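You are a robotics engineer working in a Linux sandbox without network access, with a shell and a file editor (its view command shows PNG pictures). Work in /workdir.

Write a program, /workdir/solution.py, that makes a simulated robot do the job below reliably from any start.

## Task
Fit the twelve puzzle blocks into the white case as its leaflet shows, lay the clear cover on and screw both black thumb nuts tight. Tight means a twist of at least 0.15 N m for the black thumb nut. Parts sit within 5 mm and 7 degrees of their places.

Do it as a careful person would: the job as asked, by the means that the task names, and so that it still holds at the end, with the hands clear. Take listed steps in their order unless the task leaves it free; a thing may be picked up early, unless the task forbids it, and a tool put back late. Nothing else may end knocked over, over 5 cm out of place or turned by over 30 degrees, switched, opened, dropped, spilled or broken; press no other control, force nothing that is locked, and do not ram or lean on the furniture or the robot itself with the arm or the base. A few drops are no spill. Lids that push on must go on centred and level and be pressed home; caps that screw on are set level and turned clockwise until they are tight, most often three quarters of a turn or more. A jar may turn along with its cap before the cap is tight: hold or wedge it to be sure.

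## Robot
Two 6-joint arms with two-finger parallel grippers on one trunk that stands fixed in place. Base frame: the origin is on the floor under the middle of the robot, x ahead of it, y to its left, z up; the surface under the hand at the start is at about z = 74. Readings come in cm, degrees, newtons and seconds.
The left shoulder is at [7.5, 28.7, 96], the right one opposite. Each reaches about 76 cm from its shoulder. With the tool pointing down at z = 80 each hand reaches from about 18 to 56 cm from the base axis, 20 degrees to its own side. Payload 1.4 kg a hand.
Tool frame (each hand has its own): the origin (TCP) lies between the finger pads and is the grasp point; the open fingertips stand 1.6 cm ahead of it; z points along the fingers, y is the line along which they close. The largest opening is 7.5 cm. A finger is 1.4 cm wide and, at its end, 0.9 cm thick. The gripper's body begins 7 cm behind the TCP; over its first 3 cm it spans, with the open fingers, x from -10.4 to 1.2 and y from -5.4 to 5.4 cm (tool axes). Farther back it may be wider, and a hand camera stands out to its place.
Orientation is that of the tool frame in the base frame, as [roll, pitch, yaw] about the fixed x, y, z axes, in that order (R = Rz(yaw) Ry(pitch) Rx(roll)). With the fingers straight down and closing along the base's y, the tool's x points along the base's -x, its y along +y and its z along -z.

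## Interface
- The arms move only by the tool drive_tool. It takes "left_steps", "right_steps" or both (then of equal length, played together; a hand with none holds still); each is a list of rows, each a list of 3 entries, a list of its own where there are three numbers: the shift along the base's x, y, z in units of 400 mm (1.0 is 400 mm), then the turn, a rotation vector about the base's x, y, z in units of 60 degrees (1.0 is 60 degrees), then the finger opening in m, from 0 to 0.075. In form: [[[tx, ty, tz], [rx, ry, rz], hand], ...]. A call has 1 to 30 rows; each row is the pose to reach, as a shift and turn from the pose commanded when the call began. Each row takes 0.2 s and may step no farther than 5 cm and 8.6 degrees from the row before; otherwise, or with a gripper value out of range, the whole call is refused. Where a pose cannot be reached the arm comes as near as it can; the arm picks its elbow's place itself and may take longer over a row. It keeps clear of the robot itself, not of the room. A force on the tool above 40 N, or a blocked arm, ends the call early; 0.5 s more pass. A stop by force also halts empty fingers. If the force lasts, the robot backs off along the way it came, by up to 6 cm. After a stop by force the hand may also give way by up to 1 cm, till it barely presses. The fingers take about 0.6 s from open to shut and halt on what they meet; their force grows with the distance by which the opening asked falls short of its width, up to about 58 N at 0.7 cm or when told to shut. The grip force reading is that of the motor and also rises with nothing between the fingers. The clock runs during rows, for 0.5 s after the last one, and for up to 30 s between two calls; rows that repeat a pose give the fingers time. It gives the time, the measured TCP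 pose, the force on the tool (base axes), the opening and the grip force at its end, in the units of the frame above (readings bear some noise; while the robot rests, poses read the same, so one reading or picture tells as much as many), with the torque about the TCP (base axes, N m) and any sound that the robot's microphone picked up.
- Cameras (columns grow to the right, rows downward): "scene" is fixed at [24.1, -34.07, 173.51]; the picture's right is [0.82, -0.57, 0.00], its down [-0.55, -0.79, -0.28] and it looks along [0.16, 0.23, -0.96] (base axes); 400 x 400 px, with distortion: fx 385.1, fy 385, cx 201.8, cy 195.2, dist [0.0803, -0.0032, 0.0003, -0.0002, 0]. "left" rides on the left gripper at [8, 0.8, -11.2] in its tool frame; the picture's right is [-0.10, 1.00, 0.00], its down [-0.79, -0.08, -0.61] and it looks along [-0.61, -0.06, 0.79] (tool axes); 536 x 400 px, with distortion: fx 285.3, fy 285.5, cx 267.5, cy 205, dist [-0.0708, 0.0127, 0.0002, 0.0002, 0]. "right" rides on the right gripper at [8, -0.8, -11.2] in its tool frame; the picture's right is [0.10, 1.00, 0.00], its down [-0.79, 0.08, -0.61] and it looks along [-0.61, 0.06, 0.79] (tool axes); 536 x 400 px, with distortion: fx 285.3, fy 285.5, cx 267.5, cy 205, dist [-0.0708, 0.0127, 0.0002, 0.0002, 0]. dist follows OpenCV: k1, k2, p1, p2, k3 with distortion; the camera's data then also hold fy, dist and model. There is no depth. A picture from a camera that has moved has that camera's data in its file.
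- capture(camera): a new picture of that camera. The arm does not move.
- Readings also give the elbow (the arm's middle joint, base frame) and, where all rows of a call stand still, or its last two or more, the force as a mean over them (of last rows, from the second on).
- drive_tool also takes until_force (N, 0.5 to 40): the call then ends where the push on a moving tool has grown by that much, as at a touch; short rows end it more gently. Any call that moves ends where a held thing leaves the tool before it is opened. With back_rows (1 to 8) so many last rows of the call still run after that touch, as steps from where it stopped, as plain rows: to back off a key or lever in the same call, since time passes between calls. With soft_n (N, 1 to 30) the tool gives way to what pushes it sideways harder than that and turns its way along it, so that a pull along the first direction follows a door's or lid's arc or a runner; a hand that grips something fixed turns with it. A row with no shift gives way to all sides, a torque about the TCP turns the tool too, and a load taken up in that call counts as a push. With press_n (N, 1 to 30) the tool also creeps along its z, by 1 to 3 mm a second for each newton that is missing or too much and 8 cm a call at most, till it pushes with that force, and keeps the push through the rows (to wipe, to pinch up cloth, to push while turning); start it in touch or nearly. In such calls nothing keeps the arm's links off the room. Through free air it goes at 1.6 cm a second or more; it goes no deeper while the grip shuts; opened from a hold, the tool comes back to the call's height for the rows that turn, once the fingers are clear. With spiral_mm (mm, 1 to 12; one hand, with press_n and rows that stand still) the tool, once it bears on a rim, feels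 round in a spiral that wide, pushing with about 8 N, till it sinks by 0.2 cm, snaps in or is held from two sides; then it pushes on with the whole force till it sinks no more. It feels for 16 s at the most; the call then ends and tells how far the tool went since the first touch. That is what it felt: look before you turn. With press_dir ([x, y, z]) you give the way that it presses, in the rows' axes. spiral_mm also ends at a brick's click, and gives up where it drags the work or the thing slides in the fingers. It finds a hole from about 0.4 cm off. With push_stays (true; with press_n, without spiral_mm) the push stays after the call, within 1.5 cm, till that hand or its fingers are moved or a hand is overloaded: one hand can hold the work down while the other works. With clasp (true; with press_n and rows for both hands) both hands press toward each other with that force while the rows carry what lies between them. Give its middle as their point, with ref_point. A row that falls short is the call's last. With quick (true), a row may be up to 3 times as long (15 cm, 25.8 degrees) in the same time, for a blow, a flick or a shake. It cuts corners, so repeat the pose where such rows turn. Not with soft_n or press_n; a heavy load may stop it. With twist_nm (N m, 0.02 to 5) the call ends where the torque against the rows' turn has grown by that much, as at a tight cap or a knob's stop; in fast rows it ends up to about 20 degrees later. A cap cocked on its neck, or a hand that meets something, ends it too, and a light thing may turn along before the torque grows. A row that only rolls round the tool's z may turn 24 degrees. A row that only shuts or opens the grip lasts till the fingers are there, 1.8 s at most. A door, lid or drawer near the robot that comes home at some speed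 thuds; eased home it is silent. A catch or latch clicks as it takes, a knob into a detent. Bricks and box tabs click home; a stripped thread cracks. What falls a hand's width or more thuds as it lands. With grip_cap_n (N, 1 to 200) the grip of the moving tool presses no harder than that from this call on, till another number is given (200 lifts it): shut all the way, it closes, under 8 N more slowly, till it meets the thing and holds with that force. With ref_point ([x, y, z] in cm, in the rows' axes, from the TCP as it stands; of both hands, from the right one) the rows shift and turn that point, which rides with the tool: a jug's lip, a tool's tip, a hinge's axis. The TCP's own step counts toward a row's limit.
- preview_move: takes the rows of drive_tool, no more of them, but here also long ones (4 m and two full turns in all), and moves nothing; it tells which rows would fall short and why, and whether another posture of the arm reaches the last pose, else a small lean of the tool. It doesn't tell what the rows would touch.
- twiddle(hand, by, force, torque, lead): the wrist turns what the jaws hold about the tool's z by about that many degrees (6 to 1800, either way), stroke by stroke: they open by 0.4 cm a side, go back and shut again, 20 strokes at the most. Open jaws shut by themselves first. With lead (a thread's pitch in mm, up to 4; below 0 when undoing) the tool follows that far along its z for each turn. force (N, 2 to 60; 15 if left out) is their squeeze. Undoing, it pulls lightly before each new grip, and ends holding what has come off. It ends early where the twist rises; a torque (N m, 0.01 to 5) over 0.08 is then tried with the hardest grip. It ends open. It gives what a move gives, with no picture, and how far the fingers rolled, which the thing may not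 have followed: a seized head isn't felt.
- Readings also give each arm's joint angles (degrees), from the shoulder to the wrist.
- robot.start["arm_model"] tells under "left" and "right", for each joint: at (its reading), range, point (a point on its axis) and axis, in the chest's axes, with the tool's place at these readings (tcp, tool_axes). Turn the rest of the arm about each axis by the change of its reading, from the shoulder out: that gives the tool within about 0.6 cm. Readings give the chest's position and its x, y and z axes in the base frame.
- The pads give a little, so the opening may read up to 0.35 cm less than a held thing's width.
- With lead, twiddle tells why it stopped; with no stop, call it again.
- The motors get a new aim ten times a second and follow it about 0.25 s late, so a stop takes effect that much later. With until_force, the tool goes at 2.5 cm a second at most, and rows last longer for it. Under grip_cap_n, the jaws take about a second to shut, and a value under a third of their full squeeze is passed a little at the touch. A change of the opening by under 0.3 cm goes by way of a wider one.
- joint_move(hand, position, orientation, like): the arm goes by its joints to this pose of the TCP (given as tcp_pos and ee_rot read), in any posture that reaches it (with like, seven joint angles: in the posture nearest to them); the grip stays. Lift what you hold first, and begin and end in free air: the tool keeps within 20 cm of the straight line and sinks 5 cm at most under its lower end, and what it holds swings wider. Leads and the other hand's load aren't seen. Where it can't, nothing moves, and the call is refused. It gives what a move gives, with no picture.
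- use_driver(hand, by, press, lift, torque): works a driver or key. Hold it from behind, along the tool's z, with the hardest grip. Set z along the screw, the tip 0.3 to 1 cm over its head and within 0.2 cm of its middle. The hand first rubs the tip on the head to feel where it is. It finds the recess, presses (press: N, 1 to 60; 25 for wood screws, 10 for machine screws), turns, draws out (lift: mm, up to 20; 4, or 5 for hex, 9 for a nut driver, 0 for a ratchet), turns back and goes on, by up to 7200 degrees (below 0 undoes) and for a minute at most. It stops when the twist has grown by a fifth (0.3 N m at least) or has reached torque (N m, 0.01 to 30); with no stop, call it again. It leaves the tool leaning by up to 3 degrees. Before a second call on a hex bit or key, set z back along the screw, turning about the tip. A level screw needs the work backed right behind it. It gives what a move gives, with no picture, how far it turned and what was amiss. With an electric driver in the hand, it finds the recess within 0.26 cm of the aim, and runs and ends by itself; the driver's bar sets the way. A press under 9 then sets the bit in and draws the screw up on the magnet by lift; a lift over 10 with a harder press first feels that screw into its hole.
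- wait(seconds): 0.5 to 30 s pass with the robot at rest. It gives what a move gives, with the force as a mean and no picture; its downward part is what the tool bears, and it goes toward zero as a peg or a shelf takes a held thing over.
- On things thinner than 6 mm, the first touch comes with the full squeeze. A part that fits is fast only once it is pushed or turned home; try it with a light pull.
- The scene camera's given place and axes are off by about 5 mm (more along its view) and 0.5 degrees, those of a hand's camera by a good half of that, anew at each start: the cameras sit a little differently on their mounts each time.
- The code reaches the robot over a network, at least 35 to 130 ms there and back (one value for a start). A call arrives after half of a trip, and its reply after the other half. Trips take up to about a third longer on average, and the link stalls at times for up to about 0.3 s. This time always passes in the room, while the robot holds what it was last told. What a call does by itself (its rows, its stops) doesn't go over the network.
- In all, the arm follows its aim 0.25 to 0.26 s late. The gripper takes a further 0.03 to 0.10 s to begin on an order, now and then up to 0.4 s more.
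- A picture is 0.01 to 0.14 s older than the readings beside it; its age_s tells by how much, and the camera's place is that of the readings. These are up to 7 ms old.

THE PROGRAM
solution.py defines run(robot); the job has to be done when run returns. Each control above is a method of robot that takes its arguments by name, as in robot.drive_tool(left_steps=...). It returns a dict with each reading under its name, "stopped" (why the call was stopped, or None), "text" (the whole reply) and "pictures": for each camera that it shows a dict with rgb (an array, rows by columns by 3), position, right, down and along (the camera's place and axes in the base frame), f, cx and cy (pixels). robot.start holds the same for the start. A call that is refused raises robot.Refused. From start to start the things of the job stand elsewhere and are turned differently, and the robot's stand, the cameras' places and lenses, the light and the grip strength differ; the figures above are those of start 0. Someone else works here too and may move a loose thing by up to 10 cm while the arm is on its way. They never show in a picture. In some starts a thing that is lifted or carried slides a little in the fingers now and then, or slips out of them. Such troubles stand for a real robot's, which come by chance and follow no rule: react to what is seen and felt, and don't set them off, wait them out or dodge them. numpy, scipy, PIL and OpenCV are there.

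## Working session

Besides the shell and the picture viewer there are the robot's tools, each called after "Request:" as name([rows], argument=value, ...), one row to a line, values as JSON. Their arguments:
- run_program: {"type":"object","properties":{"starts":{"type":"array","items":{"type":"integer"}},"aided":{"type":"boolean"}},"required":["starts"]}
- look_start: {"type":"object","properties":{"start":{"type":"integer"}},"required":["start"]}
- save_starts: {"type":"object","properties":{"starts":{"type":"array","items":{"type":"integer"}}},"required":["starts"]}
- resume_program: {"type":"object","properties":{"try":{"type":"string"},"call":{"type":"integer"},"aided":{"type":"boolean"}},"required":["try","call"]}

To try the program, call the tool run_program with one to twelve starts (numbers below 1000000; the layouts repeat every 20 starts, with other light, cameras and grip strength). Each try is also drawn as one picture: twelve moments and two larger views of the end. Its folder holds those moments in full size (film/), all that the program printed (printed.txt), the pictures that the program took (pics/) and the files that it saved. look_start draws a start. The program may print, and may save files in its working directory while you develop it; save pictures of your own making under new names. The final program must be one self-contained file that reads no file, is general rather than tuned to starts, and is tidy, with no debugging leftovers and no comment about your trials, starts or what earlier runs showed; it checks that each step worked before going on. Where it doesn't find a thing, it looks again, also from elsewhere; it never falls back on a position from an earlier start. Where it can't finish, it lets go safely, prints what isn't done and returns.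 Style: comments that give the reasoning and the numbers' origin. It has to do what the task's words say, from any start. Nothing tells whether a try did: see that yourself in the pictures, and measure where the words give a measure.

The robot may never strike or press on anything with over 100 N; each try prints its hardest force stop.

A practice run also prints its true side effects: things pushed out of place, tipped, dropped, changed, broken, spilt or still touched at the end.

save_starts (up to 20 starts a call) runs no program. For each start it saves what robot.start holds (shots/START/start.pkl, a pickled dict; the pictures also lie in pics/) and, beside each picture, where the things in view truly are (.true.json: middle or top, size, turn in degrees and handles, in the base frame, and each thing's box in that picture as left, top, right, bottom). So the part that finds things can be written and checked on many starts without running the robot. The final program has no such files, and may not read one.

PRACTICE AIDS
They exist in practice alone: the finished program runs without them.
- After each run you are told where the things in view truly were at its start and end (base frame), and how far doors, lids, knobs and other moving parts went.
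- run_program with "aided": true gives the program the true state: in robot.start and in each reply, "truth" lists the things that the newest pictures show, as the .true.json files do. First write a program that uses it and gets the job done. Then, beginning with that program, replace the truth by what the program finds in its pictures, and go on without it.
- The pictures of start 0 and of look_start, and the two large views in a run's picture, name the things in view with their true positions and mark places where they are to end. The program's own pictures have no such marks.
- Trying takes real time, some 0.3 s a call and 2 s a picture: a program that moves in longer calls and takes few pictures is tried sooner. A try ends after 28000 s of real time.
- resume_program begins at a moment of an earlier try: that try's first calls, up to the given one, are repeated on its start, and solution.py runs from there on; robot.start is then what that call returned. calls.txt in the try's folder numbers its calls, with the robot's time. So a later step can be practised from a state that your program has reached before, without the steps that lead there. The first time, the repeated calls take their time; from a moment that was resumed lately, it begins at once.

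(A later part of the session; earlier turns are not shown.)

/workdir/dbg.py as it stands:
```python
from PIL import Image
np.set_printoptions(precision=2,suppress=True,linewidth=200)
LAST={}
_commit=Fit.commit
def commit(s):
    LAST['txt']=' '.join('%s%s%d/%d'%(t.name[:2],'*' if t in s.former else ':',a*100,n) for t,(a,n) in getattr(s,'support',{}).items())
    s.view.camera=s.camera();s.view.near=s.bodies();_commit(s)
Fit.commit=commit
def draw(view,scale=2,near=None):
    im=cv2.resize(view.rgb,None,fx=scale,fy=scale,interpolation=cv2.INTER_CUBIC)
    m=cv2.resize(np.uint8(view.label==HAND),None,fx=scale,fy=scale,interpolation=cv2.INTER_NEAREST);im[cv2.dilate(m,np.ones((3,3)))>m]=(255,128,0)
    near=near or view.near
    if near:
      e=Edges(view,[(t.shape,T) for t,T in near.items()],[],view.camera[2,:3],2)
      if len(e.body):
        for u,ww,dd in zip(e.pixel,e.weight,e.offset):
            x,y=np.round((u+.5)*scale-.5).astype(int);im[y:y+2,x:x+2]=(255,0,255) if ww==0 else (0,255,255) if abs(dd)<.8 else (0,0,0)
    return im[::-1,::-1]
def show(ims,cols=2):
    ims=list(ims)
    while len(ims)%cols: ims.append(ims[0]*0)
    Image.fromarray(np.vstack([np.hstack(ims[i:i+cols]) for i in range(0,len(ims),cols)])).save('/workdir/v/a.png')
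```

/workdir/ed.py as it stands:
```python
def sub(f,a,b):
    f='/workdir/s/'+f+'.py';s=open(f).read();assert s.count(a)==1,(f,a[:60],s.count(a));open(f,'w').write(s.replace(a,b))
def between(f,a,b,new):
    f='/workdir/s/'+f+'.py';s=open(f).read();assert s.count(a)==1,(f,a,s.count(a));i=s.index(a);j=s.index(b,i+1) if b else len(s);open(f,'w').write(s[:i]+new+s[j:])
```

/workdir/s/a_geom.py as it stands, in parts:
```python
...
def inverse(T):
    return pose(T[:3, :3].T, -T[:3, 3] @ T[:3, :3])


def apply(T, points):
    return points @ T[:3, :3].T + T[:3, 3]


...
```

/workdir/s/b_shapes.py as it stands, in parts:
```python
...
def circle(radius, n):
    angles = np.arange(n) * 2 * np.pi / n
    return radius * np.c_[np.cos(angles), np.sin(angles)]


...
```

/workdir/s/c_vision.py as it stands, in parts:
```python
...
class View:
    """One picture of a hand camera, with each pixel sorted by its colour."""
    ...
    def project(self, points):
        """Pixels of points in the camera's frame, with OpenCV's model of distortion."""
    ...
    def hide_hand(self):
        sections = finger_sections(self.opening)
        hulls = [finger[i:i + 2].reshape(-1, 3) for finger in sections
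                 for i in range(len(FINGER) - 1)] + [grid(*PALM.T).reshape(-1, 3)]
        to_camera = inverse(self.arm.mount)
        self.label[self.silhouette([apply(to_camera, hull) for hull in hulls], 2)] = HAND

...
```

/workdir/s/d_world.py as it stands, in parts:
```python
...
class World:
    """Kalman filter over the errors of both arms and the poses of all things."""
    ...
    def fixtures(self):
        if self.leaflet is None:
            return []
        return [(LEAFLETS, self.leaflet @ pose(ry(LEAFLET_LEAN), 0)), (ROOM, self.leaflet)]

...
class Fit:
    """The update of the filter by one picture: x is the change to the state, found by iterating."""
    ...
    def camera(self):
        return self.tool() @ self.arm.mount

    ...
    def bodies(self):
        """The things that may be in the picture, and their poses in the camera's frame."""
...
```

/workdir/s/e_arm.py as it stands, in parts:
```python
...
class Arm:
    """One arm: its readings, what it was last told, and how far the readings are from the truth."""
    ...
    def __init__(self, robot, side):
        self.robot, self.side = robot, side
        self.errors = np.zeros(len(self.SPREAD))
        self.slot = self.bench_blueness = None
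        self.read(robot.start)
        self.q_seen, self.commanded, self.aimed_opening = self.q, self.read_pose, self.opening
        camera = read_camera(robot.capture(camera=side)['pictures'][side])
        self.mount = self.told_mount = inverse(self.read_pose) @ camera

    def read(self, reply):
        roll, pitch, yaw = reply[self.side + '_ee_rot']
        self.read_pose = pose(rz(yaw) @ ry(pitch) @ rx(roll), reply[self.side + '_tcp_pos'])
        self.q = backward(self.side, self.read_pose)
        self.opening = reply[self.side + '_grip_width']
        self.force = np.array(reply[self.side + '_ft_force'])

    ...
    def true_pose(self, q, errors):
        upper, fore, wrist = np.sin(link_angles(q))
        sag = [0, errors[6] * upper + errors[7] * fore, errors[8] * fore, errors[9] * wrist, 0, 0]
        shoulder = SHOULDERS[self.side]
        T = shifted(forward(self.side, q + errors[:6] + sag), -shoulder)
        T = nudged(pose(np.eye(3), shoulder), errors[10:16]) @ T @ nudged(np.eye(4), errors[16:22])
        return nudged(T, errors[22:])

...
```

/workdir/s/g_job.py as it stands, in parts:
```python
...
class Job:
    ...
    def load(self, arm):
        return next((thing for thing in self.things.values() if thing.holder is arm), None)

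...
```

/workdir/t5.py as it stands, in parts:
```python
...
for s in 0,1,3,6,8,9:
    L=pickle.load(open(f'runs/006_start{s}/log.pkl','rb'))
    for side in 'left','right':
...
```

Request:
run_program(starts=[0,1,2,3,4,5,6,7,8,9,11,19])

```text
start 0: the program ran to its end; ended at 2 s after 4 calls; force stops 0; side effects: none; picture: runs/007_start0/film.png
truly, at the start (base frame, cm): puzzle case middle [42.4, -3.0, 75.9], turned -90.0 degrees; straight puzzle block middle [34.3, 18.0, 74.9], turned -169.0 degrees; squat puzzle block middle [50.6, 23.9, 74.9], turned 44.0 degrees; branched puzzle block middle [60.0, -23.0, 74.9], turned -90.0 degrees; corner puzzle block middle [52.9, -25.6, 74.9], turned -140.0 degrees; elbow puzzle block middle [63.6, -32.2, 74.9], turned 55.0 degrees; cross puzzle block middle [67.7, 21.1, 74.9], turned -7.0 degrees; forked puzzle block middle [43.6, -26.0, 74.9], turned -97.0 degrees; zigzag puzzle block middle [57.5, 10.5, 74.9], turned 19.0 degrees; arch puzzle block middle [45.6, -36.4, 74.9], turned 175.0 degrees; hammer puzzle block middle [40.4, 16.0, 74.9], turned -91.0 degrees; stair puzzle block middle [36.2, 27.3, 74.9], turned 60.0 degrees; stepped puzzle block middle [36.7, -34.7, 74.9], turned 168.0 degrees; window cover middle [56.5, -6.0, 75.1], turned -90.0 degrees; black thumb nut middle [33.6, 10.8, 74.7], turned 175.0 degrees; black thumb nut middle [59.9, 19.2, 74.7], turned -135.0 degrees
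truly, at the end (base frame, cm): puzzle case middle [42.4, -3.0, 75.9], turned -90.0 degrees; straight puzzle block middle [34.3, 18.0, 74.9], turned -169.0 degrees; squat puzzle block middle [50.6, 23.9, 74.9], turned 44.0 degrees; branched puzzle block middle [60.0, -23.0, 74.9], turned -90.0 degrees; corner puzzle block middle [52.9, -25.6, 74.9], turned -140.0 degrees; elbow puzzle block middle [63.6, -32.2, 74.9], turned 55.0 degrees; cross puzzle block middle [67.7, 21.1, 74.9], turned -7.0 degrees; forked puzzle block middle [43.6, -26.0, 74.9], turned -97.0 degrees; zigzag puzzle block middle [57.5, 10.5, 74.9], turned 19.0 degrees; arch puzzle block middle [45.6, -36.4, 74.9], turned 175.0 degrees; hammer puzzle block middle [40.4, 16.0, 74.9], turned -91.0 degrees; stair puzzle block middle [36.2, 27.3, 74.9], turned 60.0 degrees; stepped puzzle block middle [36.7, -34.7, 74.9], turned 168.0 degrees; window cover middle [56.5, -6.0, 75.1], turned -90.0 degrees; black thumb nut middle [33.6, 10.8, 74.7], turned 175.0 degrees; black thumb nut middle [59.9, 19.2, 74.7], turned -135.0 degrees
  File "solution.py", line 1337, in survey
    arm.slide(parking(arm, None), 3)
    ~~~~~~~~~^^^^^^^^^^^^^^^^^^^^^^^
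  File "solution.py", line 1075, in slide
    return self.follow(self.line_to(T, step), opening, **options)
           ~~~~~~~~~~~^^^^^^^^^^^^^^^^^^^^^^^^^^^^^^^^^^^^^^^^^^^
  File "solution.py", line 1065, in follow
    return self.play([*aims, aims[-1]], opening, **options)
           ~~~~~~~~~^^^^^^^^^^^^^^^^^^^^^^^^^^^^^^^^^^^^^^^
  File "solution.py", line 1053, in play
    reply = self.robot.drive_tool(**{self.side + '_steps': rows}, **options)
  File "solution.py", line 1364, in call
    o = getattr(s.r, name)(**kw)
    return self._answer()
           ~~~~~~~~~~~~^^
Refused: 0.07519999999999999 is not a number from 0 to 0.075

sim 2 real 5 cpu 1 pics 2

start 1: the program ran to its end; ended at 3 s after 4 calls; force stops 0; side effects: none; picture: runs/007_start1/film.png
truly, at the start (base frame, cm): puzzle case middle [38.0, -4.9, 75.9], turned -86.0 degrees; straight puzzle block middle [52.2, 26.4, 74.9], turned -7.0 degrees; squat puzzle block middle [32.4, 20.7, 74.9], turned 3.0 degrees; branched puzzle block middle [51.2, -28.6, 74.9], turned -112.0 degrees; corner puzzle block middle [31.6, -35.8, 74.9], turned 151.0 degrees; elbow puzzle block middle [59.5, -32.8, 74.9], turned 149.0 degrees; cross puzzle block middle [44.3, 25.7, 74.9], turned -69.0 degrees; forked puzzle block middle [31.5, -25.5, 74.9], turned 160.0 degrees; zigzag puzzle block middle [42.0, 15.7, 74.9], turned -37.0 degrees; arch puzzle block middle [43.4, -21.6, 74.9], turned -39.0 degrees; hammer puzzle block middle [50.7, 14.9, 74.9], turned -139.0 degrees; stair puzzle block middle [68.2, 23.8, 74.9], turned 62.0 degrees; stepped puzzle block middle [44.6, -30.7, 74.9], turned 95.0 degrees; window cover middle [51.5, -6.0, 75.1], turned -90.0 degrees; black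 thumb nut middle [30.2, 12.0, 74.7], turned 20.0 degrees; black thumb nut middle [32.0, 27.1, 74.7], turned 17.0 degrees
truly, at the end (base frame, cm): puzzle case middle [38.0, -4.9, 75.9], turned -86.0 degrees; straight puzzle block middle [52.2, 26.4, 74.9], turned -7.0 degrees; squat puzzle block middle [32.4, 20.7, 74.9], turned 3.0 degrees; branched puzzle block middle [51.2, -28.6, 74.9], turned -112.0 degrees; corner puzzle block middle [31.6, -35.8, 74.9], turned 151.0 degrees; elbow puzzle block middle [59.5, -32.8, 74.9], turned 149.0 degrees; cross puzzle block middle [44.3, 25.7, 74.9], turned -69.0 degrees; forked puzzle block middle [31.5, -25.5, 74.9], turned 160.0 degrees; zigzag puzzle block middle [42.0, 15.7, 74.9], turned -37.0 degrees; arch puzzle block middle [43.4, -21.6, 74.9], turned -39.0 degrees; hammer puzzle block middle [50.7, 14.9, 74.9], turned -139.0 degrees; stair puzzle block middle [68.2, 23.8, 74.9], turned 62.0 degrees; stepped puzzle block middle [44.6, -30.7, 74.9], turned 95.0 degrees; window cover middle [51.5, -6.0, 75.1], turned -90.0 degrees; black thumb nut middle [30.2, 12.0, 74.7], turned 20.0 degrees; black thumb nut middle [32.0, 27.1, 74.7], turned 17.0 degrees
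~~~~~~~~~~^^
  File "solution.py", line 1337, in survey
    arm.slide(parking(arm, None), 3)
    ~~~~~~~~~^^^^^^^^^^^^^^^^^^^^^^^
  File "solution.py", line 1075, in slide
    return self.follow(self.line_to(T, step), opening, **options)
           ~~~~~~~~~~~^^^^^^^^^^^^^^^^^^^^^^^^^^^^^^^^^^^^^^^^^^^
  File "solution.py", line 1065, in follow
    return self.play([*aims, aims[-1]], opening, **options)
           ~~~~~~~~~^^^^^^^^^^^^^^^^^^^^^^^^^^^^^^^^^^^^^^^
  File "solution.py", line 1053, in play
    reply = self.robot.drive_tool(**{self.side + '_steps': rows}, **options)
  File "solution.py", line 1364, in call
    o = getattr(s.r, name)(**kw)
    return self._answer()
           ~~~~~~~~~~~~^^
Refused: 0.0751 is not a number from 0 to 0.075

sim 2 real 4 cpu 1 pics 2

start 2: the program ran to its end; ended at 0 s after 3 calls; force stops 0; side effects: none; picture: runs/007_start2/film.png
truly, at the start (base frame, cm): puzzle case middle [34.9, 4.5, 75.9], turned -91.0 degrees; straight puzzle block middle [53.5, 32.7, 74.9], turned -69.0 degrees; squat puzzle block middle [43.5, 32.1, 74.9], turned -97.0 degrees; branched puzzle block middle [48.3, -23.4, 74.9], turned 157.0 degrees; corner puzzle block middle [34.9, -26.0, 74.9], turned 159.0 degrees; elbow puzzle block middle [60.2, -22.9, 74.9], turned 17.0 degrees; cross puzzle block middle [63.0, 30.5, 74.9], turned 155.0 degrees; forked puzzle block middle [31.6, -18.2, 74.9], turned -4.0 degrees; zigzag puzzle block middle [32.8, 36.8, 74.9], turned 9.0 degrees; arch puzzle block middle [51.4, -10.9, 74.9], turned 51.0 degrees; hammer puzzle block middle [46.0, 23.4, 74.9], turned 82.0 degrees; stair puzzle block middle [36.8, 24.2, 74.9], turned -60.0 degrees; stepped puzzle block middle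 [39.9, -12.9, 74.9], turned -145.0 degrees; window cover middle [50.7, 5.8, 75.1], turned -84.0 degrees; black thumb nut middle [55.3, 26.4, 74.7], turned 151.0 degrees; black thumb nut middle [29.4, 21.9, 74.7], turned 14.0 degrees
truly, at the end (base frame, cm): puzzle case middle [34.9, 4.5, 75.9], turned -91.0 degrees; straight puzzle block middle [53.5, 32.7, 74.9], turned -69.0 degrees; squat puzzle block middle [43.5, 32.1, 74.9], turned -97.0 degrees; branched puzzle block middle [48.3, -23.4, 74.9], turned 157.0 degrees; corner puzzle block middle [34.9, -26.0, 74.9], turned 159.0 degrees; elbow puzzle block middle [60.2, -22.9, 74.9], turned 17.0 degrees; cross puzzle block middle [63.0, 30.5, 74.9], turned 155.0 degrees; forked puzzle block middle [31.6, -18.2, 74.9], turned -4.0 degrees; zigzag puzzle block middle [32.8, 36.8, 74.9], turned 9.0 degrees; arch puzzle block middle [51.4, -10.9, 74.9], turned 51.0 degrees; hammer puzzle block middle [46.0, 23.4, 74.9], turned 82.0 degrees; stair puzzle block middle [36.8, 24.2, 74.9], turned -60.0 degrees; stepped puzzle block middle [39.9, -12.9, 74.9], turned -145.0 degrees; window cover middle [50.7, 5.8, 75.1], turned -84.0 degrees; black thumb nut middle [55.3, 26.4, 74.7], turned 151.0 degrees; black thumb nut middle [29.4, 21.9, 74.7], turned 14.0 degrees
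~~~~~~~~~~^^
  File "solution.py", line 1337, in survey
    arm.slide(parking(arm, None), 3)
    ~~~~~~~~~^^^^^^^^^^^^^^^^^^^^^^^
  File "solution.py", line 1075, in slide
    return self.follow(self.line_to(T, step), opening, **options)
           ~~~~~~~~~~~^^^^^^^^^^^^^^^^^^^^^^^^^^^^^^^^^^^^^^^^^^^
  File "solution.py", line 1065, in follow
    return self.play([*aims, aims[-1]], opening, **options)
           ~~~~~~~~~^^^^^^^^^^^^^^^^^^^^^^^^^^^^^^^^^^^^^^^
  File "solution.py", line 1053, in play
    reply = self.robot.drive_tool(**{self.side + '_steps': rows}, **options)
  File "solution.py", line 1364, in call
    o = getattr(s.r, name)(**kw)
    return self._answer()
           ~~~~~~~~~~~~^^
Refused: 0.0751 is not a number from 0 to 0.075

sim 0 real 4 cpu 1 pics 2

start 3: the program ran to its end; ended at 0 s after 3 calls; force stops 0; side effects: none; picture: runs/007_start3/film.png
truly, at the start (base frame, cm): puzzle case middle [40.0, 3.8, 75.9], turned -88.0 degrees; straight puzzle block middle [70.4, 32.3, 74.9], turned 61.0 degrees; squat puzzle block middle [33.7, 19.7, 74.9], turned -4.0 degrees; branched puzzle block middle [46.4, -26.7, 74.9], turned -122.0 degrees; corner puzzle block middle [31.4, -18.2, 74.9], turned -34.0 degrees; elbow puzzle block middle [68.7, -24.6, 74.9], turned -81.0 degrees; cross puzzle block middle [49.2, 33.9, 74.9], turned -103.0 degrees; forked puzzle block middle [40.1, -12.3, 74.9], turned -178.0 degrees; zigzag puzzle block middle [49.4, 22.3, 74.9], turned -42.0 degrees; arch puzzle block middle [39.3, -19.1, 74.9], turned 174.0 degrees; hammer puzzle block middle [58.0, 30.9, 74.9], turned 100.0 degrees; stair puzzle block middle [39.8, 23.9, 74.9], turned -84.0 degrees; stepped puzzle block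 middle [48.7, -17.4, 74.9], turned -96.0 degrees; window cover middle [54.5, 0.1, 75.1], turned -81.0 degrees; black thumb nut middle [39.7, 30.9, 74.7], turned -13.0 degrees; black thumb nut middle [41.0, 36.6, 74.7], turned 120.0 degrees
truly, at the end (base frame, cm): puzzle case middle [40.0, 3.8, 75.9], turned -88.0 degrees; straight puzzle block middle [70.4, 32.3, 74.9], turned 61.0 degrees; squat puzzle block middle [33.7, 19.7, 74.9], turned -4.0 degrees; branched puzzle block middle [46.4, -26.7, 74.9], turned -122.0 degrees; corner puzzle block middle [31.4, -18.2, 74.9], turned -34.0 degrees; elbow puzzle block middle [68.7, -24.6, 74.9], turned -81.0 degrees; cross puzzle block middle [49.2, 33.9, 74.9], turned -103.0 degrees; forked puzzle block middle [40.1, -12.3, 74.9], turned -178.0 degrees; zigzag puzzle block middle [49.4, 22.3, 74.9], turned -42.0 degrees; arch puzzle block middle [39.3, -19.1, 74.9], turned 174.0 degrees; hammer puzzle block middle [58.0, 30.9, 74.9], turned 100.0 degrees; stair puzzle block middle [39.8, 23.9, 74.9], turned -84.0 degrees; stepped puzzle block middle [48.7, -17.4, 74.9], turned -96.0 degrees; window cover middle [54.5, 0.1, 75.1], turned -81.0 degrees; black thumb nut middle [39.7, 30.9, 74.7], turned -13.0 degrees; black thumb nut middle [41.0, 36.6, 74.7], turned 120.0 degrees
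~~~~~~~~~~^^
  File "solution.py", line 1337, in survey
    arm.slide(parking(arm, None), 3)
    ~~~~~~~~~^^^^^^^^^^^^^^^^^^^^^^^
  File "solution.py", line 1075, in slide
    return self.follow(self.line_to(T, step), opening, **options)
           ~~~~~~~~~~~^^^^^^^^^^^^^^^^^^^^^^^^^^^^^^^^^^^^^^^^^^^
  File "solution.py", line 1065, in follow
    return self.play([*aims, aims[-1]], opening, **options)
           ~~~~~~~~~^^^^^^^^^^^^^^^^^^^^^^^^^^^^^^^^^^^^^^^
  File "solution.py", line 1053, in play
    reply = self.robot.drive_tool(**{self.side + '_steps': rows}, **options)
  File "solution.py", line 1364, in call
    o = getattr(s.r, name)(**kw)
    return self._answer()
           ~~~~~~~~~~~~^^
Refused: 0.0751 is not a number from 0 to 0.075

sim 0 real 2 cpu 1 pics 2

start 4: the program ran to its end; ended at 0 s after 3 calls; force stops 0; side effects: none; picture: runs/007_start4/film.png
truly, at the start (base frame, cm): puzzle case middle [41.6, -6.9, 75.9], turned -88.0 degrees; straight puzzle block middle [71.9, 21.2, 74.9], turned -100.0 degrees; squat puzzle block middle [36.9, 26.7, 74.9], turned 145.0 degrees; branched puzzle block middle [60.6, -21.9, 74.9], turned -81.0 degrees; corner puzzle block middle [52.7, -35.3, 74.9], turned -50.0 degrees; elbow puzzle block middle [61.1, -35.2, 74.9], turned -171.0 degrees; cross puzzle block middle [45.8, 15.8, 74.9], turned -4.0 degrees; forked puzzle block middle [39.7, -25.3, 74.9], turned 155.0 degrees; zigzag puzzle block middle [53.2, 15.3, 74.9], turned -120.0 degrees; arch puzzle block middle [43.2, -34.4, 74.9], turned 48.0 degrees; hammer puzzle block middle [44.0, 25.6, 74.9], turned 97.0 degrees; stair puzzle block middle [38.6, 10.2, 74.9], turned 102.0 degrees; stepped puzzle block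 middle [52.2, -24.1, 74.9], turned 105.0 degrees; window cover middle [55.2, -5.2, 75.1], turned -92.0 degrees; black thumb nut middle [64.1, 26.4, 74.7], turned 62.0 degrees; black thumb nut middle [60.6, 20.9, 74.7], turned -122.0 degrees
truly, at the end (base frame, cm): puzzle case middle [41.6, -6.9, 75.9], turned -88.0 degrees; straight puzzle block middle [71.9, 21.2, 74.9], turned -100.0 degrees; squat puzzle block middle [36.9, 26.7, 74.9], turned 145.0 degrees; branched puzzle block middle [60.6, -21.9, 74.9], turned -81.0 degrees; corner puzzle block middle [52.7, -35.3, 74.9], turned -50.0 degrees; elbow puzzle block middle [61.1, -35.2, 74.9], turned -171.0 degrees; cross puzzle block middle [45.8, 15.8, 74.9], turned -4.0 degrees; forked puzzle block middle [39.7, -25.3, 74.9], turned 155.0 degrees; zigzag puzzle block middle [53.2, 15.3, 74.9], turned -120.0 degrees; arch puzzle block middle [43.2, -34.4, 74.9], turned 48.0 degrees; hammer puzzle block middle [44.0, 25.6, 74.9], turned 97.0 degrees; stair puzzle block middle [38.6, 10.2, 74.9], turned 102.0 degrees; stepped puzzle block middle [52.2, -24.1, 74.9], turned 105.0 degrees; window cover middle [55.2, -5.2, 75.1], turned -92.0 degrees; black thumb nut middle [64.1, 26.4, 74.7], turned 62.0 degrees; black thumb nut middle [60.6, 20.9, 74.7], turned -122.0 degrees
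~~~~~~~~~~^^
  File "solution.py", line 1337, in survey
    arm.slide(parking(arm, None), 3)
    ~~~~~~~~~^^^^^^^^^^^^^^^^^^^^^^^
  File "solution.py", line 1075, in slide
    return self.follow(self.line_to(T, step), opening, **options)
           ~~~~~~~~~~~^^^^^^^^^^^^^^^^^^^^^^^^^^^^^^^^^^^^^^^^^^^
  File "solution.py", line 1065, in follow
    return self.play([*aims, aims[-1]], opening, **options)
           ~~~~~~~~~^^^^^^^^^^^^^^^^^^^^^^^^^^^^^^^^^^^^^^^
  File "solution.py", line 1053, in play
    reply = self.robot.drive_tool(**{self.side + '_steps': rows}, **options)
  File "solution.py", line 1364, in call
    o = getattr(s.r, name)(**kw)
    return self._answer()
           ~~~~~~~~~~~~^^
Refused: 0.0751 is not a number from 0 to 0.075

sim 0 real 3 cpu 1 pics 2

start 5: the program ran to its end; ended at 52 s after 30 calls; force stops 0; side effects: none; picture: runs/007_start5/film.png
truly, at the start (base frame, cm): puzzle case middle [36.9, -13.0, 75.9], turned -91.0 degrees; straight puzzle block middle [53.0, 9.9, 74.9], turned -100.0 degrees; squat puzzle block middle [43.6, 5.9, 74.9], turned -152.0 degrees; branched puzzle block middle [42.4, -27.7, 74.9], turned -178.0 degrees; corner puzzle block middle [48.5, -38.0, 74.9], turned -116.0 degrees; elbow puzzle block middle [58.8, -23.0, 74.9], turned 111.0 degrees; cross puzzle block middle [49.8, 16.5, 74.9], turned 107.0 degrees; forked puzzle block middle [36.3, -36.6, 74.9], turned -40.0 degrees; zigzag puzzle block middle [37.7, 13.1, 74.9], turned 12.0 degrees; arch puzzle block middle [69.8, -34.3, 74.9], turned 144.0 degrees; hammer puzzle block middle [67.0, 25.8, 74.9], turned -132.0 degrees; stair puzzle block middle [44.9, 23.7, 74.9], turned -95.0 degrees; stepped puzzle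 block middle [51.2, -20.3, 74.9], turned -1.0 degrees; window cover middle [56.5, -6.0, 75.1], turned -90.0 degrees; black thumb nut middle [37.5, 1.2, 74.7], turned 12.0 degrees; black thumb nut middle [35.0, 20.6, 74.7], turned 167.0 degrees
truly, at the end (base frame, cm): puzzle case middle [36.9, -13.0, 75.9], turned -91.0 degrees; straight puzzle block middle [53.0, 9.9, 74.9], turned -100.0 degrees; squat puzzle block middle [43.6, 5.9, 74.9], turned -152.0 degrees; branched puzzle block middle [42.4, -27.7, 74.9], turned -178.0 degrees; corner puzzle block middle [48.5, -38.0, 74.9], turned -116.0 degrees; elbow puzzle block middle [58.8, -23.0, 74.9], turned 111.0 degrees; cross puzzle block middle [49.8, 16.5, 74.9], turned 107.0 degrees; forked puzzle block middle [36.3, -36.6, 74.9], turned -40.0 degrees; zigzag puzzle block middle [37.7, 13.1, 74.9], turned 12.0 degrees; arch puzzle block middle [69.8, -34.3, 74.9], turned 144.0 degrees; hammer puzzle block middle [67.0, 25.8, 74.9], turned -132.0 degrees; stair puzzle block middle [44.9, 23.7, 74.9], turned -95.0 degrees; stepped puzzle block middle [51.2, -20.3, 74.9], turned -1.0 degrees; window cover middle [56.5, -6.0, 75.1], turned -90.0 degrees; black thumb nut middle [37.5, 1.2, 74.7], turned 12.0 degrees; black thumb nut middle [35.0, 20.6, 74.7], turned 167.0 degrees
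['V'] [ 36.63 -12.42] -90.43231937532278 [63.23 -3.22]
sim 52 real 151 cpu 38 pics 14

start 6: the program ran to its end; ended at 51 s after 30 calls; force stops 0; side effects: none; picture: runs/007_start6/film.png
truly, at the start (base frame, cm): puzzle case middle [29.5, -11.2, 75.9], turned -89.0 degrees; straight puzzle block middle [42.5, 8.0, 74.9], turned 41.0 degrees; squat puzzle block middle [33.6, 19.6, 74.9], turned 73.0 degrees; branched puzzle block middle [50.8, -29.1, 74.9], turned -84.0 degrees; corner puzzle block middle [55.6, -39.5, 74.9], turned 64.0 degrees; elbow puzzle block middle [44.5, -37.5, 74.9], turned -99.0 degrees; cross puzzle block middle [43.3, 22.4, 74.9], turned 87.0 degrees; forked puzzle block middle [27.5, -42.5, 74.9], turned 79.0 degrees; zigzag puzzle block middle [25.2, 7.9, 74.9], turned -10.0 degrees; arch puzzle block middle [25.0, -33.0, 74.9], turned 65.0 degrees; hammer puzzle block middle [53.8, 23.3, 74.9], turned 164.0 degrees; stair puzzle block middle [58.9, 15.5, 74.9], turned 89.0 degrees; stepped puzzle block middle [35.8, -28.9, 74.9], turned -70.0 degrees; window cover middle [43.5, -10.8, 75.1], turned -94.0 degrees; black thumb nut middle [34.3, 6.1, 74.7], turned 84.0 degrees; black thumb nut middle [52.7, 15.6, 74.7], turned -174.0 degrees
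truly, at the end (base frame, cm): puzzle case middle [29.5, -11.2, 75.9], turned -89.0 degrees; straight puzzle block middle [42.5, 8.0, 74.9], turned 41.0 degrees; squat puzzle block middle [33.6, 19.6, 74.9], turned 73.0 degrees; branched puzzle block middle [50.8, -29.1, 74.9], turned -84.0 degrees; corner puzzle block middle [55.6, -39.5, 74.9], turned 64.0 degrees; elbow puzzle block middle [44.5, -37.5, 74.9], turned -99.0 degrees; cross puzzle block middle [43.3, 22.4, 74.9], turned 87.0 degrees; forked puzzle block middle [27.5, -42.5, 74.9], turned 79.0 degrees; zigzag puzzle block middle [25.2, 7.9, 74.9], turned -10.0 degrees; arch puzzle block middle [25.0, -33.0, 74.9], turned 65.0 degrees; hammer puzzle block middle [53.8, 23.3, 74.9], turned 164.0 degrees; stair puzzle block middle [58.9, 15.5, 74.9], turned 89.0 degrees; stepped puzzle block middle [35.8, -28.9, 74.9], turned -70.0 degrees; window cover middle [43.5, -10.8, 75.1], turned -94.0 degrees; black thumb nut middle [34.3, 6.1, 74.7], turned 84.0 degrees; black thumb nut middle [52.7, 15.6, 74.7], turned -174.0 degrees
['V'] [ 28.78 -11.37] -89.18399492467617 [ 53.58 -11.37]
sim 51 real 169 cpu 46 pics 14

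start 7: the program ran to its end; ended at 50 s after 30 calls; force stops 0; side effects: none; picture: runs/007_start7/film.png
truly, at the start (base frame, cm): puzzle case middle [36.6, -2.3, 75.9], turned 83.0 degrees; straight puzzle block middle [60.8, 30.5, 74.9], turned 86.0 degrees; squat puzzle block middle [29.4, 19.4, 74.9], turned -52.0 degrees; branched puzzle block middle [55.1, -22.4, 74.9], turned -91.0 degrees; corner puzzle block middle [41.2, -32.8, 74.9], turned -95.0 degrees; elbow puzzle block middle [42.0, -24.1, 74.9], turned 20.0 degrees; cross puzzle block middle [34.9, 26.6, 74.9], turned -164.0 degrees; forked puzzle block middle [32.8, -24.8, 74.9], turned -174.0 degrees; zigzag puzzle block middle [50.4, 16.2, 74.9], turned 67.0 degrees; arch puzzle block middle [34.3, -36.9, 74.9], turned 178.0 degrees; hammer puzzle block middle [66.4, 24.0, 74.9], turned 156.0 degrees; stair puzzle block middle [51.5, 24.3, 74.9], turned 144.0 degrees; stepped puzzle block middle [49.0, -32.6, 74.9], turned 53.0 degrees; window cover middle [50.7, -5.7, 75.1], turned -92.0 degrees; black thumb nut middle [33.3, 12.9, 74.7], turned 114.0 degrees; black thumb nut middle [40.2, 18.6, 74.7], turned -10.0 degrees
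truly, at the end (base frame, cm): puzzle case middle [36.6, -2.3, 75.9], turned 83.0 degrees; straight puzzle block middle [60.8, 30.5, 74.9], turned 86.0 degrees; squat puzzle block middle [29.4, 19.4, 74.9], turned -52.0 degrees; branched puzzle block middle [55.1, -22.4, 74.9], turned -91.0 degrees; corner puzzle block middle [41.2, -32.8, 74.9], turned -95.0 degrees; elbow puzzle block middle [42.0, -24.1, 74.9], turned 20.0 degrees; cross puzzle block middle [34.9, 26.6, 74.9], turned -164.0 degrees; forked puzzle block middle [32.8, -24.8, 74.9], turned -174.0 degrees; zigzag puzzle block middle [50.4, 16.2, 74.9], turned 67.0 degrees; arch puzzle block middle [34.3, -36.9, 74.9], turned 178.0 degrees; hammer puzzle block middle [66.4, 24.0, 74.9], turned 156.0 degrees; stair puzzle block middle [51.5, 24.3, 74.9], turned 144.0 degrees; stepped puzzle block middle [49.0, -32.6, 74.9], turned 53.0 degrees; window cover middle [50.7, -5.7, 75.1], turned -92.0 degrees; black thumb nut middle [40.2, 18.6, 74.7], turned -10.0 degrees; brass thumb nut middle [36.5, -43.5, 74.7], turned 0.0 degrees
['V'] [35.86 -2.21] -97.84826086528349 [58.06 -7.21]
sim 50 real 139 cpu 38 pics 14

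start 8: the program ran to its end; ended at 52 s after 30 calls; force stops 0; side effects: none; picture: runs/007_start8/film.png
truly, at the start (base frame, cm): puzzle case middle [37.6, 9.6, 75.9], turned -83.0 degrees; straight puzzle block middle [68.0, 37.1, 74.9], turned 44.0 degrees; squat puzzle block middle [45.6, 30.7, 74.9], turned 89.0 degrees; branched puzzle block middle [44.5, -24.3, 74.9], turned 83.0 degrees; corner puzzle block middle [31.3, -8.5, 74.9], turned 109.0 degrees; elbow puzzle block middle [52.0, -15.2, 74.9], turned 3.0 degrees; cross puzzle block middle [40.0, 41.8, 74.9], turned -174.0 degrees; forked puzzle block middle [44.4, -8.5, 74.9], turned 2.0 degrees; zigzag puzzle block middle [31.7, 38.9, 74.9], turned -18.0 degrees; arch puzzle block middle [36.8, -22.3, 74.9], turned -155.0 degrees; hammer puzzle block middle [48.3, 37.0, 74.9], turned 158.0 degrees; stair puzzle block middle [31.0, 29.2, 74.9], turned -85.0 degrees; stepped puzzle block middle [52.5, -8.1, 74.9], turned 95.0 degrees; window cover middle [51.5, 9.0, 75.1], turned -90.0 degrees; black thumb nut middle [57.3, 35.1, 74.7], turned 4.0 degrees; black thumb nut middle [27.8, 15.2, 74.7], turned -14.0 degrees
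truly, at the end (base frame, cm): puzzle case middle [37.6, 9.6, 75.9], turned -83.0 degrees; straight puzzle block middle [68.0, 37.1, 74.9], turned 44.0 degrees; squat puzzle block middle [45.6, 30.7, 74.9], turned 89.0 degrees; branched puzzle block middle [44.5, -24.3, 74.9], turned 83.0 degrees; corner puzzle block middle [31.3, -8.5, 74.9], turned 109.0 degrees; elbow puzzle block middle [52.0, -15.2, 74.9], turned 3.0 degrees; cross puzzle block middle [40.0, 41.8, 74.9], turned -174.0 degrees; forked puzzle block middle [44.4, -8.5, 74.9], turned 2.0 degrees; zigzag puzzle block middle [31.7, 38.9, 74.9], turned -18.0 degrees; arch puzzle block middle [36.8, -22.3, 74.9], turned -155.0 degrees; hammer puzzle block middle [48.3, 37.0, 74.9], turned 158.0 degrees; stair puzzle block middle [31.0, 29.2, 74.9], turned -85.0 degrees; stepped puzzle block middle [52.5, -8.1, 74.9], turned 95.0 degrees; window cover middle [51.5, 9.0, 75.1], turned -90.0 degrees; black thumb nut middle [57.3, 35.1, 74.7], turned 4.0 degrees; black thumb nut middle [27.8, 15.2, 74.7], turned -14.0 degrees
[] [37.21  9.32] -83.94991820271817 [59.01  7.12]
sim 52 real 162 cpu 48 pics 14

start 9: the program ran to its end; ended at 50 s after 30 calls; force stops 0; side effects: none; picture: runs/007_start9/film.png
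truly, at the start (base frame, cm): puzzle case middle [30.6, -0.4, 75.9], turned -94.0 degrees; straight puzzle block middle [44.2, 30.0, 74.9], turned 116.0 degrees; squat puzzle block middle [24.1, 26.4, 74.9], turned -78.0 degrees; branched puzzle block middle [50.6, -29.6, 74.9], turned -98.0 degrees; corner puzzle block middle [42.7, -29.9, 74.9], turned 1.0 degrees; elbow puzzle block middle [61.4, -30.3, 74.9], turned 169.0 degrees; cross puzzle block middle [40.0, 22.5, 74.9], turned 100.0 degrees; forked puzzle block middle [49.2, -19.3, 74.9], turned 46.0 degrees; zigzag puzzle block middle [31.3, 25.5, 74.9], turned 87.0 degrees; arch puzzle block middle [34.0, -28.3, 74.9], turned 163.0 degrees; hammer puzzle block middle [46.3, 14.7, 74.9], turned -76.0 degrees; stair puzzle block middle [23.6, 17.7, 74.9], turned 130.0 degrees; stepped puzzle block middle [34.8, -18.4, 74.9], turned -160.0 degrees; window cover middle [45.9, -1.9, 75.1], turned -87.0 degrees; black thumb nut middle [35.1, 17.0, 74.7], turned -94.0 degrees; black thumb nut middle [49.7, 22.4, 74.7], turned -9.0 degrees
truly, at the end (base frame, cm): puzzle case middle [30.6, -0.4, 75.9], turned -94.0 degrees; straight puzzle block middle [44.2, 30.0, 74.9], turned 116.0 degrees; squat puzzle block middle [24.1, 26.4, 74.9], turned -78.0 degrees; branched puzzle block middle [50.6, -29.6, 74.9], turned -98.0 degrees; corner puzzle block middle [42.7, -29.9, 74.9], turned 1.0 degrees; elbow puzzle block middle [61.4, -30.3, 74.9], turned 169.0 degrees; cross puzzle block middle [40.0, 22.5, 74.9], turned 100.0 degrees; forked puzzle block middle [49.2, -19.3, 74.9], turned 46.0 degrees; zigzag puzzle block middle [31.3, 25.5, 74.9], turned 87.0 degrees; arch puzzle block middle [34.0,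 -28.3, 74.9], turned 163.0 degrees; hammer puzzle block middle [46.3, 14.7, 74.9], turned -76.0 degrees; stair puzzle block middle [23.6, 17.7, 74.9], turned 130.0 degrees; stepped puzzle block middle [34.8, -18.4, 74.9], turned -160.0 degrees; window cover middle [45.9, -1.9, 75.1], turned -87.0 degrees; black thumb nut middle [35.1, 17.0, 74.7], turned -94.0 degrees; black thumb nut middle [49.7, 22.4, 74.7], turned -9.0 degrees
['V'] [30.53  0.4 ] -92.75808507254463 [54.53  0.8 ]
sim 50 real 152 cpu 48 pics 14

start 11: the program ran to its end; ended at 0 s after 3 calls; force stops 0; side effects: none; picture: runs/007_start11/film.png
truly, at the start (base frame, cm): puzzle case middle [38.6, -0.8, 75.9], turned -89.0 degrees; straight puzzle block middle [69.7, 30.4, 74.9], turned -46.0 degrees; squat puzzle block middle [53.4, 16.7, 74.9], turned -3.0 degrees; branched puzzle block middle [55.2, -20.6, 74.9], turned 121.0 degrees; corner puzzle block middle [44.4, -30.9, 74.9], turned 16.0 degrees; elbow puzzle block middle [75.2, -25.5, 74.9], turned -92.0 degrees; cross puzzle block middle [36.5, 22.1, 74.9], turned -55.0 degrees; forked puzzle block middle [39.8, -17.2, 74.9], turned -178.0 degrees; zigzag puzzle block middle [45.8, 17.2, 74.9], turned 99.0 degrees; arch puzzle block middle [36.9, -24.1, 74.9], turned 97.0 degrees; hammer puzzle block middle [47.0, 24.7, 74.9], turned -100.0 degrees; stair puzzle block middle [36.9, 31.8, 74.9], turned -157.0 degrees; stepped puzzle block middle [47.0, -18.1, 74.9], turned 61.0 degrees; window cover middle [53.6, 0.5, 75.1], turned -82.0 degrees; black thumb nut middle [56.6, 26.1, 74.7], turned -98.0 degrees; black thumb nut middle [43.9, 33.5, 74.7], turned 135.0 degrees
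truly, at the end (base frame, cm): puzzle case middle [38.6, -0.8, 75.9], turned -89.0 degrees; straight puzzle block middle [69.7, 30.4, 74.9], turned -46.0 degrees; squat puzzle block middle [53.4, 16.7, 74.9], turned -3.0 degrees; branched puzzle block middle [55.2, -20.6, 74.9], turned 121.0 degrees; corner puzzle block middle [44.4, -30.9, 74.9], turned 16.0 degrees; elbow puzzle block middle [75.2, -25.5, 74.9], turned -92.0 degrees; cross puzzle block middle [36.5, 22.1, 74.9], turned -55.0 degrees; forked puzzle block middle [39.8, -17.2, 74.9], turned -178.0 degrees; zigzag puzzle block middle [45.8, 17.2, 74.9], turned 99.0 degrees; arch puzzle block middle [36.9, -24.1, 74.9], turned 97.0 degrees; hammer puzzle block middle [47.0, 24.7, 74.9], turned -100.0 degrees; stair puzzle block middle [36.9, 31.8, 74.9], turned -157.0 degrees; stepped puzzle block middle [47.0, -18.1, 74.9], turned 61.0 degrees; window cover middle [53.6, 0.5, 75.1], turned -82.0 degrees; black thumb nut middle [56.6, 26.1, 74.7], turned -98.0 degrees; black thumb nut middle [43.9, 33.5, 74.7], turned 135.0 degrees
~~~~~~~~~~^^
  File "solution.py", line 1337, in survey
    arm.slide(parking(arm, None), 3)
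    ~~~~~~~~~^^^^^^^^^^^^^^^^^^^^^^^
  File "solution.py", line 1075, in slide
    return self.follow(self.line_to(T, step), opening, **options)
           ~~~~~~~~~~~^^^^^^^^^^^^^^^^^^^^^^^^^^^^^^^^^^^^^^^^^^^
  File "solution.py", line 1065, in follow
    return self.play([*aims, aims[-1]], opening, **options)
           ~~~~~~~~~^^^^^^^^^^^^^^^^^^^^^^^^^^^^^^^^^^^^^^^
  File "solution.py", line 1053, in play
    reply = self.robot.drive_tool(**{self.side + '_steps': rows}, **options)
  File "solution.py", line 1364, in call
    o = getattr(s.r, name)(**kw)
    return self._answer()
           ~~~~~~~~~~~~^^
Refused: 0.0751 is not a number from 0 to 0.075

sim 0 real 3 cpu 1 pics 2

start 19: the program ran to its end; ended at 50 s after 30 calls; force stops 0; side effects: none; picture: runs/007_start19/film.png
truly, at the start (base frame, cm): puzzle case middle [39.9, -11.1, 75.9], turned -87.0 degrees; straight puzzle block middle [69.2, 16.7, 74.9], turned 31.0 degrees; squat puzzle block middle [44.3, 13.7, 74.9], turned 132.0 degrees; branched puzzle block middle [57.6, -31.0, 74.9], turned 101.0 degrees; corner puzzle block middle [58.1, -41.6, 74.9], turned -83.0 degrees; elbow puzzle block middle [36.8, -44.4, 74.9], turned -95.0 degrees; cross puzzle block middle [51.3, 13.8, 74.9], turned 173.0 degrees; forked puzzle block middle [40.4, -30.6, 74.9], turned 84.0 degrees; zigzag puzzle block middle [46.5, 5.1, 74.9], turned -7.0 degrees; arch puzzle block middle [48.6, -41.6, 74.9], turned -66.0 degrees; hammer puzzle block middle [34.1, 15.4, 74.9], turned -96.0 degrees; stair puzzle block middle [37.4, 5.6, 74.9], turned -75.0 degrees; stepped puzzle block middle [48.9, -29.4, 74.9], turned 87.0 degrees; window cover middle [56.3, -11.1, 75.1], turned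 91.0 degrees; black thumb nut middle [59.0, 5.3, 74.7], turned -37.0 degrees; black thumb nut middle [53.7, 6.9, 74.7], turned -25.0 degrees
truly, at the end (base frame, cm): puzzle case middle [39.9, -11.1, 75.9], turned -87.0 degrees; straight puzzle block middle [69.2, 16.7, 74.9], turned 31.0 degrees; squat puzzle block middle [44.3, 13.7, 74.9], turned 132.0 degrees; branched puzzle block middle [57.6, -31.0, 74.9], turned 101.0 degrees; corner puzzle block middle [58.1, -41.6, 74.9], turned -83.0 degrees; elbow puzzle block middle [36.8, -44.4, 74.9], turned -95.0 degrees; cross puzzle block middle [51.3, 13.8, 74.9], turned 173.0 degrees; forked puzzle block middle [40.4, -30.6, 74.9], turned 84.0 degrees; zigzag puzzle block middle [46.5, 5.1, 74.9], turned -7.0 degrees; arch puzzle block middle [48.6, -41.6, 74.9], turned -66.0 degrees; hammer puzzle block middle [34.1, 15.4, 74.9], turned -96.0 degrees; stair puzzle block middle [37.4, 5.6, 74.9], turned -75.0 degrees; stepped puzzle block middle [48.9, -29.4, 74.9], turned 87.0 degrees; window cover middle [56.3, -11.1, 75.1], turned 91.0 degrees; black thumb nut middle [59.0, 5.3, 74.7], turned -37.0 degrees; black thumb nut middle [53.7, 6.9, 74.7], turned -25.0 degrees
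['I', 'V'] [ 39.73 -10.85] -86.14787185695602 [ 64.13 -10.45]
sim 50 real 147 cpu 46 pics 14
```

```bash
cd /workdir; python3 - <<'EOF'
from ed import *
sub('e_arm',"self.q_seen, self.commanded, self.aimed_opening = self.q, self.read_pose, self.opening","self.q_seen, self.commanded = self.q, self.read_pose\n        self.aimed_opening = float(np.clip(self.opening, 0, 7.5))")
EOF
cat > lg.py <<'EOF'
"""Offline access to a run's log."""
import sys,pickle,glob,json,os
from PIL import Image
for f in sorted(glob.glob('/workdir/s/?_*.py')): exec(compile(open(f).read(),f,'exec'))
exec(open('/workdir/dbg.py').read())
class Run:
    def __init__(s,name):
        s.dir=sorted(glob.glob('/workdir/runs/%s_start%s*'%tuple(name.split('_'))),key=len)[0];s.log=pickle.load(open(s.dir+'/log.pkl','rb'))
        s.calls=[e for e in s.log if e['kind']=='call'];s.looks=[e for e in s.log if e['kind']=='look']
        s.files=[f for f in sorted(glob.glob(s.dir+'/pics/*.png'),key=lambda f:int(os.path.basename(f).split('_')[0])) if not os.path.basename(f).startswith('000')]
        s.caps=[e for e in s.calls if e['name']=='capture']
    def picture(s,n):
        p=dict(list(s.caps[n-1]['o']['pictures'].values())[0]);p['rgb']=np.array(Image.open(s.files[n-1]).convert('RGB'));return p
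    def world(s,snap):
        arms=[]
        for d in snap['arms']:
            a=Arm.__new__(Arm);a.__dict__.update({k:(v.copy() if hasattr(v,'copy') else v) for k,v in d.items()});arms.append(a)
        w=World(arms);w.leaflet=snap['leaflet']
        if snap['P'] is not None: w.P=snap['P'].astype(float)
        for n,d in snap['things'].items():
            w.things[n].__dict__.update(d);w.things[n].holder={None:None,'left':arms[0],'right':arms[1]}[d['holder']]
        return w
    def look(s,n,which='before',k=-1):
        e=[e for e in s.looks if e['n']==n][k];w=s.world(e[which]);a=w.arms[e['side']=='right']
        a.opening=e['opening'];v=View(s.picture(n),a);v.hide_hand();v.n=n;return w,v,e
    def overlay(s,n,scale=2):
        w,v,e=s.look(n,'after');f=Fit(w,v);v.camera=f.camera();v.near=f.bodies();im=np.ascontiguousarray(draw(v,scale))
        cv2.putText(im,str(n),(4,16),0,.55,(255,255,0),2);return im
    def crop(s,n,scale=2,half=(130,110)):
        w,v,e=s.look(n,'after');im=s.overlay(n,scale);u=(v.size-v.project(apply(inverse(v.arm.mount),np.array([0,0,2.5]))))*scale
        h=np.array(half)*scale;im=np.pad(im,((500,500),(500,500),(0,0)));x,y=(u+500).astype(int);im=np.ascontiguousarray(im[y-int(h[1]):y+int(h[1]),x-int(h[0]):x+int(h[0])])
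        cv2.putText(im,str(n),(4,16),0,.55,(255,255,0),2);return im
EOF
cat runs/007_start5/notes.txt | head -14; ls runs/007_start5/pics | head -12 | tr '\n' ' '; cat > t6.py <<'EOF'
from lg import *
ims=[]
for nm in sys.argv[1:]:
  r=Run(nm);we=r.world(r.log[-1]['after'])
  for n in (3,6,8,10,12,14):
    w,v,e=r.look(n,'after');im=np.ascontiguousarray(r.overlay(n,1)[::-1,::-1]);cam=inverse(v.arm.true_pose(v.q,v.arm.errors)@v.arm.mount)
    L=we.fixtures()[0][1];P=np.vstack([np.linspace(a,b,80) for a,b in (([0,-21,0],[0,21,0]),([0,-21,0],[0,-21,20]),([0,21,0],[0,21,20]))])
    for u in v.project(apply(cam@L,P)): cv2.circle(im,tuple(np.round(u).astype(int).tolist()),1,(255,0,0),-1)
    ims.append(im[::-1,::-1])
show(ims,3)
EOF
OMP_NUM_THREADS=1 python3 t6.py 007_7
```

```text
  51.9 #30 p14 look 3 l {'rough': True} 1.7s W*100/16 ca*95/147 fi*94/18 se*100/13
  51.9 #30 p14 look 9 r {'rough': True} 1.9s Y*100/15 L*81/11 Z*100/21 F*100/17 ca:93/207 fi:100/17
  51.9 #30 p14 look 4 l {'rough': True} 2.0s I*100/10 Y:100/18 Z:100/23 T*100/11 W:100/20 ca:94/176 se:100/13
  51.9 #30 p14 look 10 r {'rough': True} 2.4s Y:100/26 L:64/14 Z:100/19 ca:97/238 se:100/17
  51.9 #30 p14 look 5 l {'rough': True} 2.1s I:100/28 P*100/21 X*100/14 Z:100/25 ca:84/146 co*100/132 fi:100/14 se:100/19
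  51.9 #30 p14 look 11 r {'rough': True} 2.1s I:100/35 P:100/28 X:100/31 L*100/10 N*100/18 ca:99/245 co:98/96 fi:100/14
  51.9 #30 p14 look 6 l {'rough': True} 2.9s I:100/17 P:100/22 X:100/18 Z:100/22 W:100/23 ca:96/64 co:100/99 fi:100/19 se:76/17
  51.9 #30 p14 look 12 r {'rough': True} 3.3s I:100/30 P:100/25 Y:100/21 L:100/11 F:97/35 N:100/20 ca:96/241 co:100/107 fi:100/19
  51.9 #30 p14 look 7 l {'rough': True} 2.7s I:100/36 P:100/15 X:100/26 Z:100/26 W:100/13 ca:88/101 co:100/38 fi:100/16 se:100/13
  51.9 #30 p14 look 13 r {'rough': True} 3.0s P:100/13 L:100/24 N:100/47 ca:100/259 co:100/109 fi:92/13
  51.9 #30 p14 look 8 l {'rough': True} 2.7s I:100/17 P:100/35 X:100/24 L:100/13 Z:100/16 T:100/16 N:100/26 W:95/44 ca:84/183 co:100/105 fi:100/18
  51.9 #30 p14 look 14 r {'rough': True} 3.4s I:100/31 P:100/31 Y:100/19 X:100/20 L:100/32 Z:100/31 U*100/11 N:95/24 W:88/18 ca:100/176 co:100/106 fi:100/20
  51.9 #30 p14 look 3 l  0.3s Z:100/11 W:100/16 ca:95/147 co:100/11 fi:94/17 se:100/13
  51.9 #30 p14 look 9 r  0.3s Y:100/15 Z:100/21 F:100/17 ca:93/207 co:100/35 fi:100/17
000_left.json 000_left.png 000_right.json 000_right.png 000_scene.json 000_scene.png 001_left.json 001_left.png 002_right.json 002_right.png 007_left.json 007_left.png 
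```

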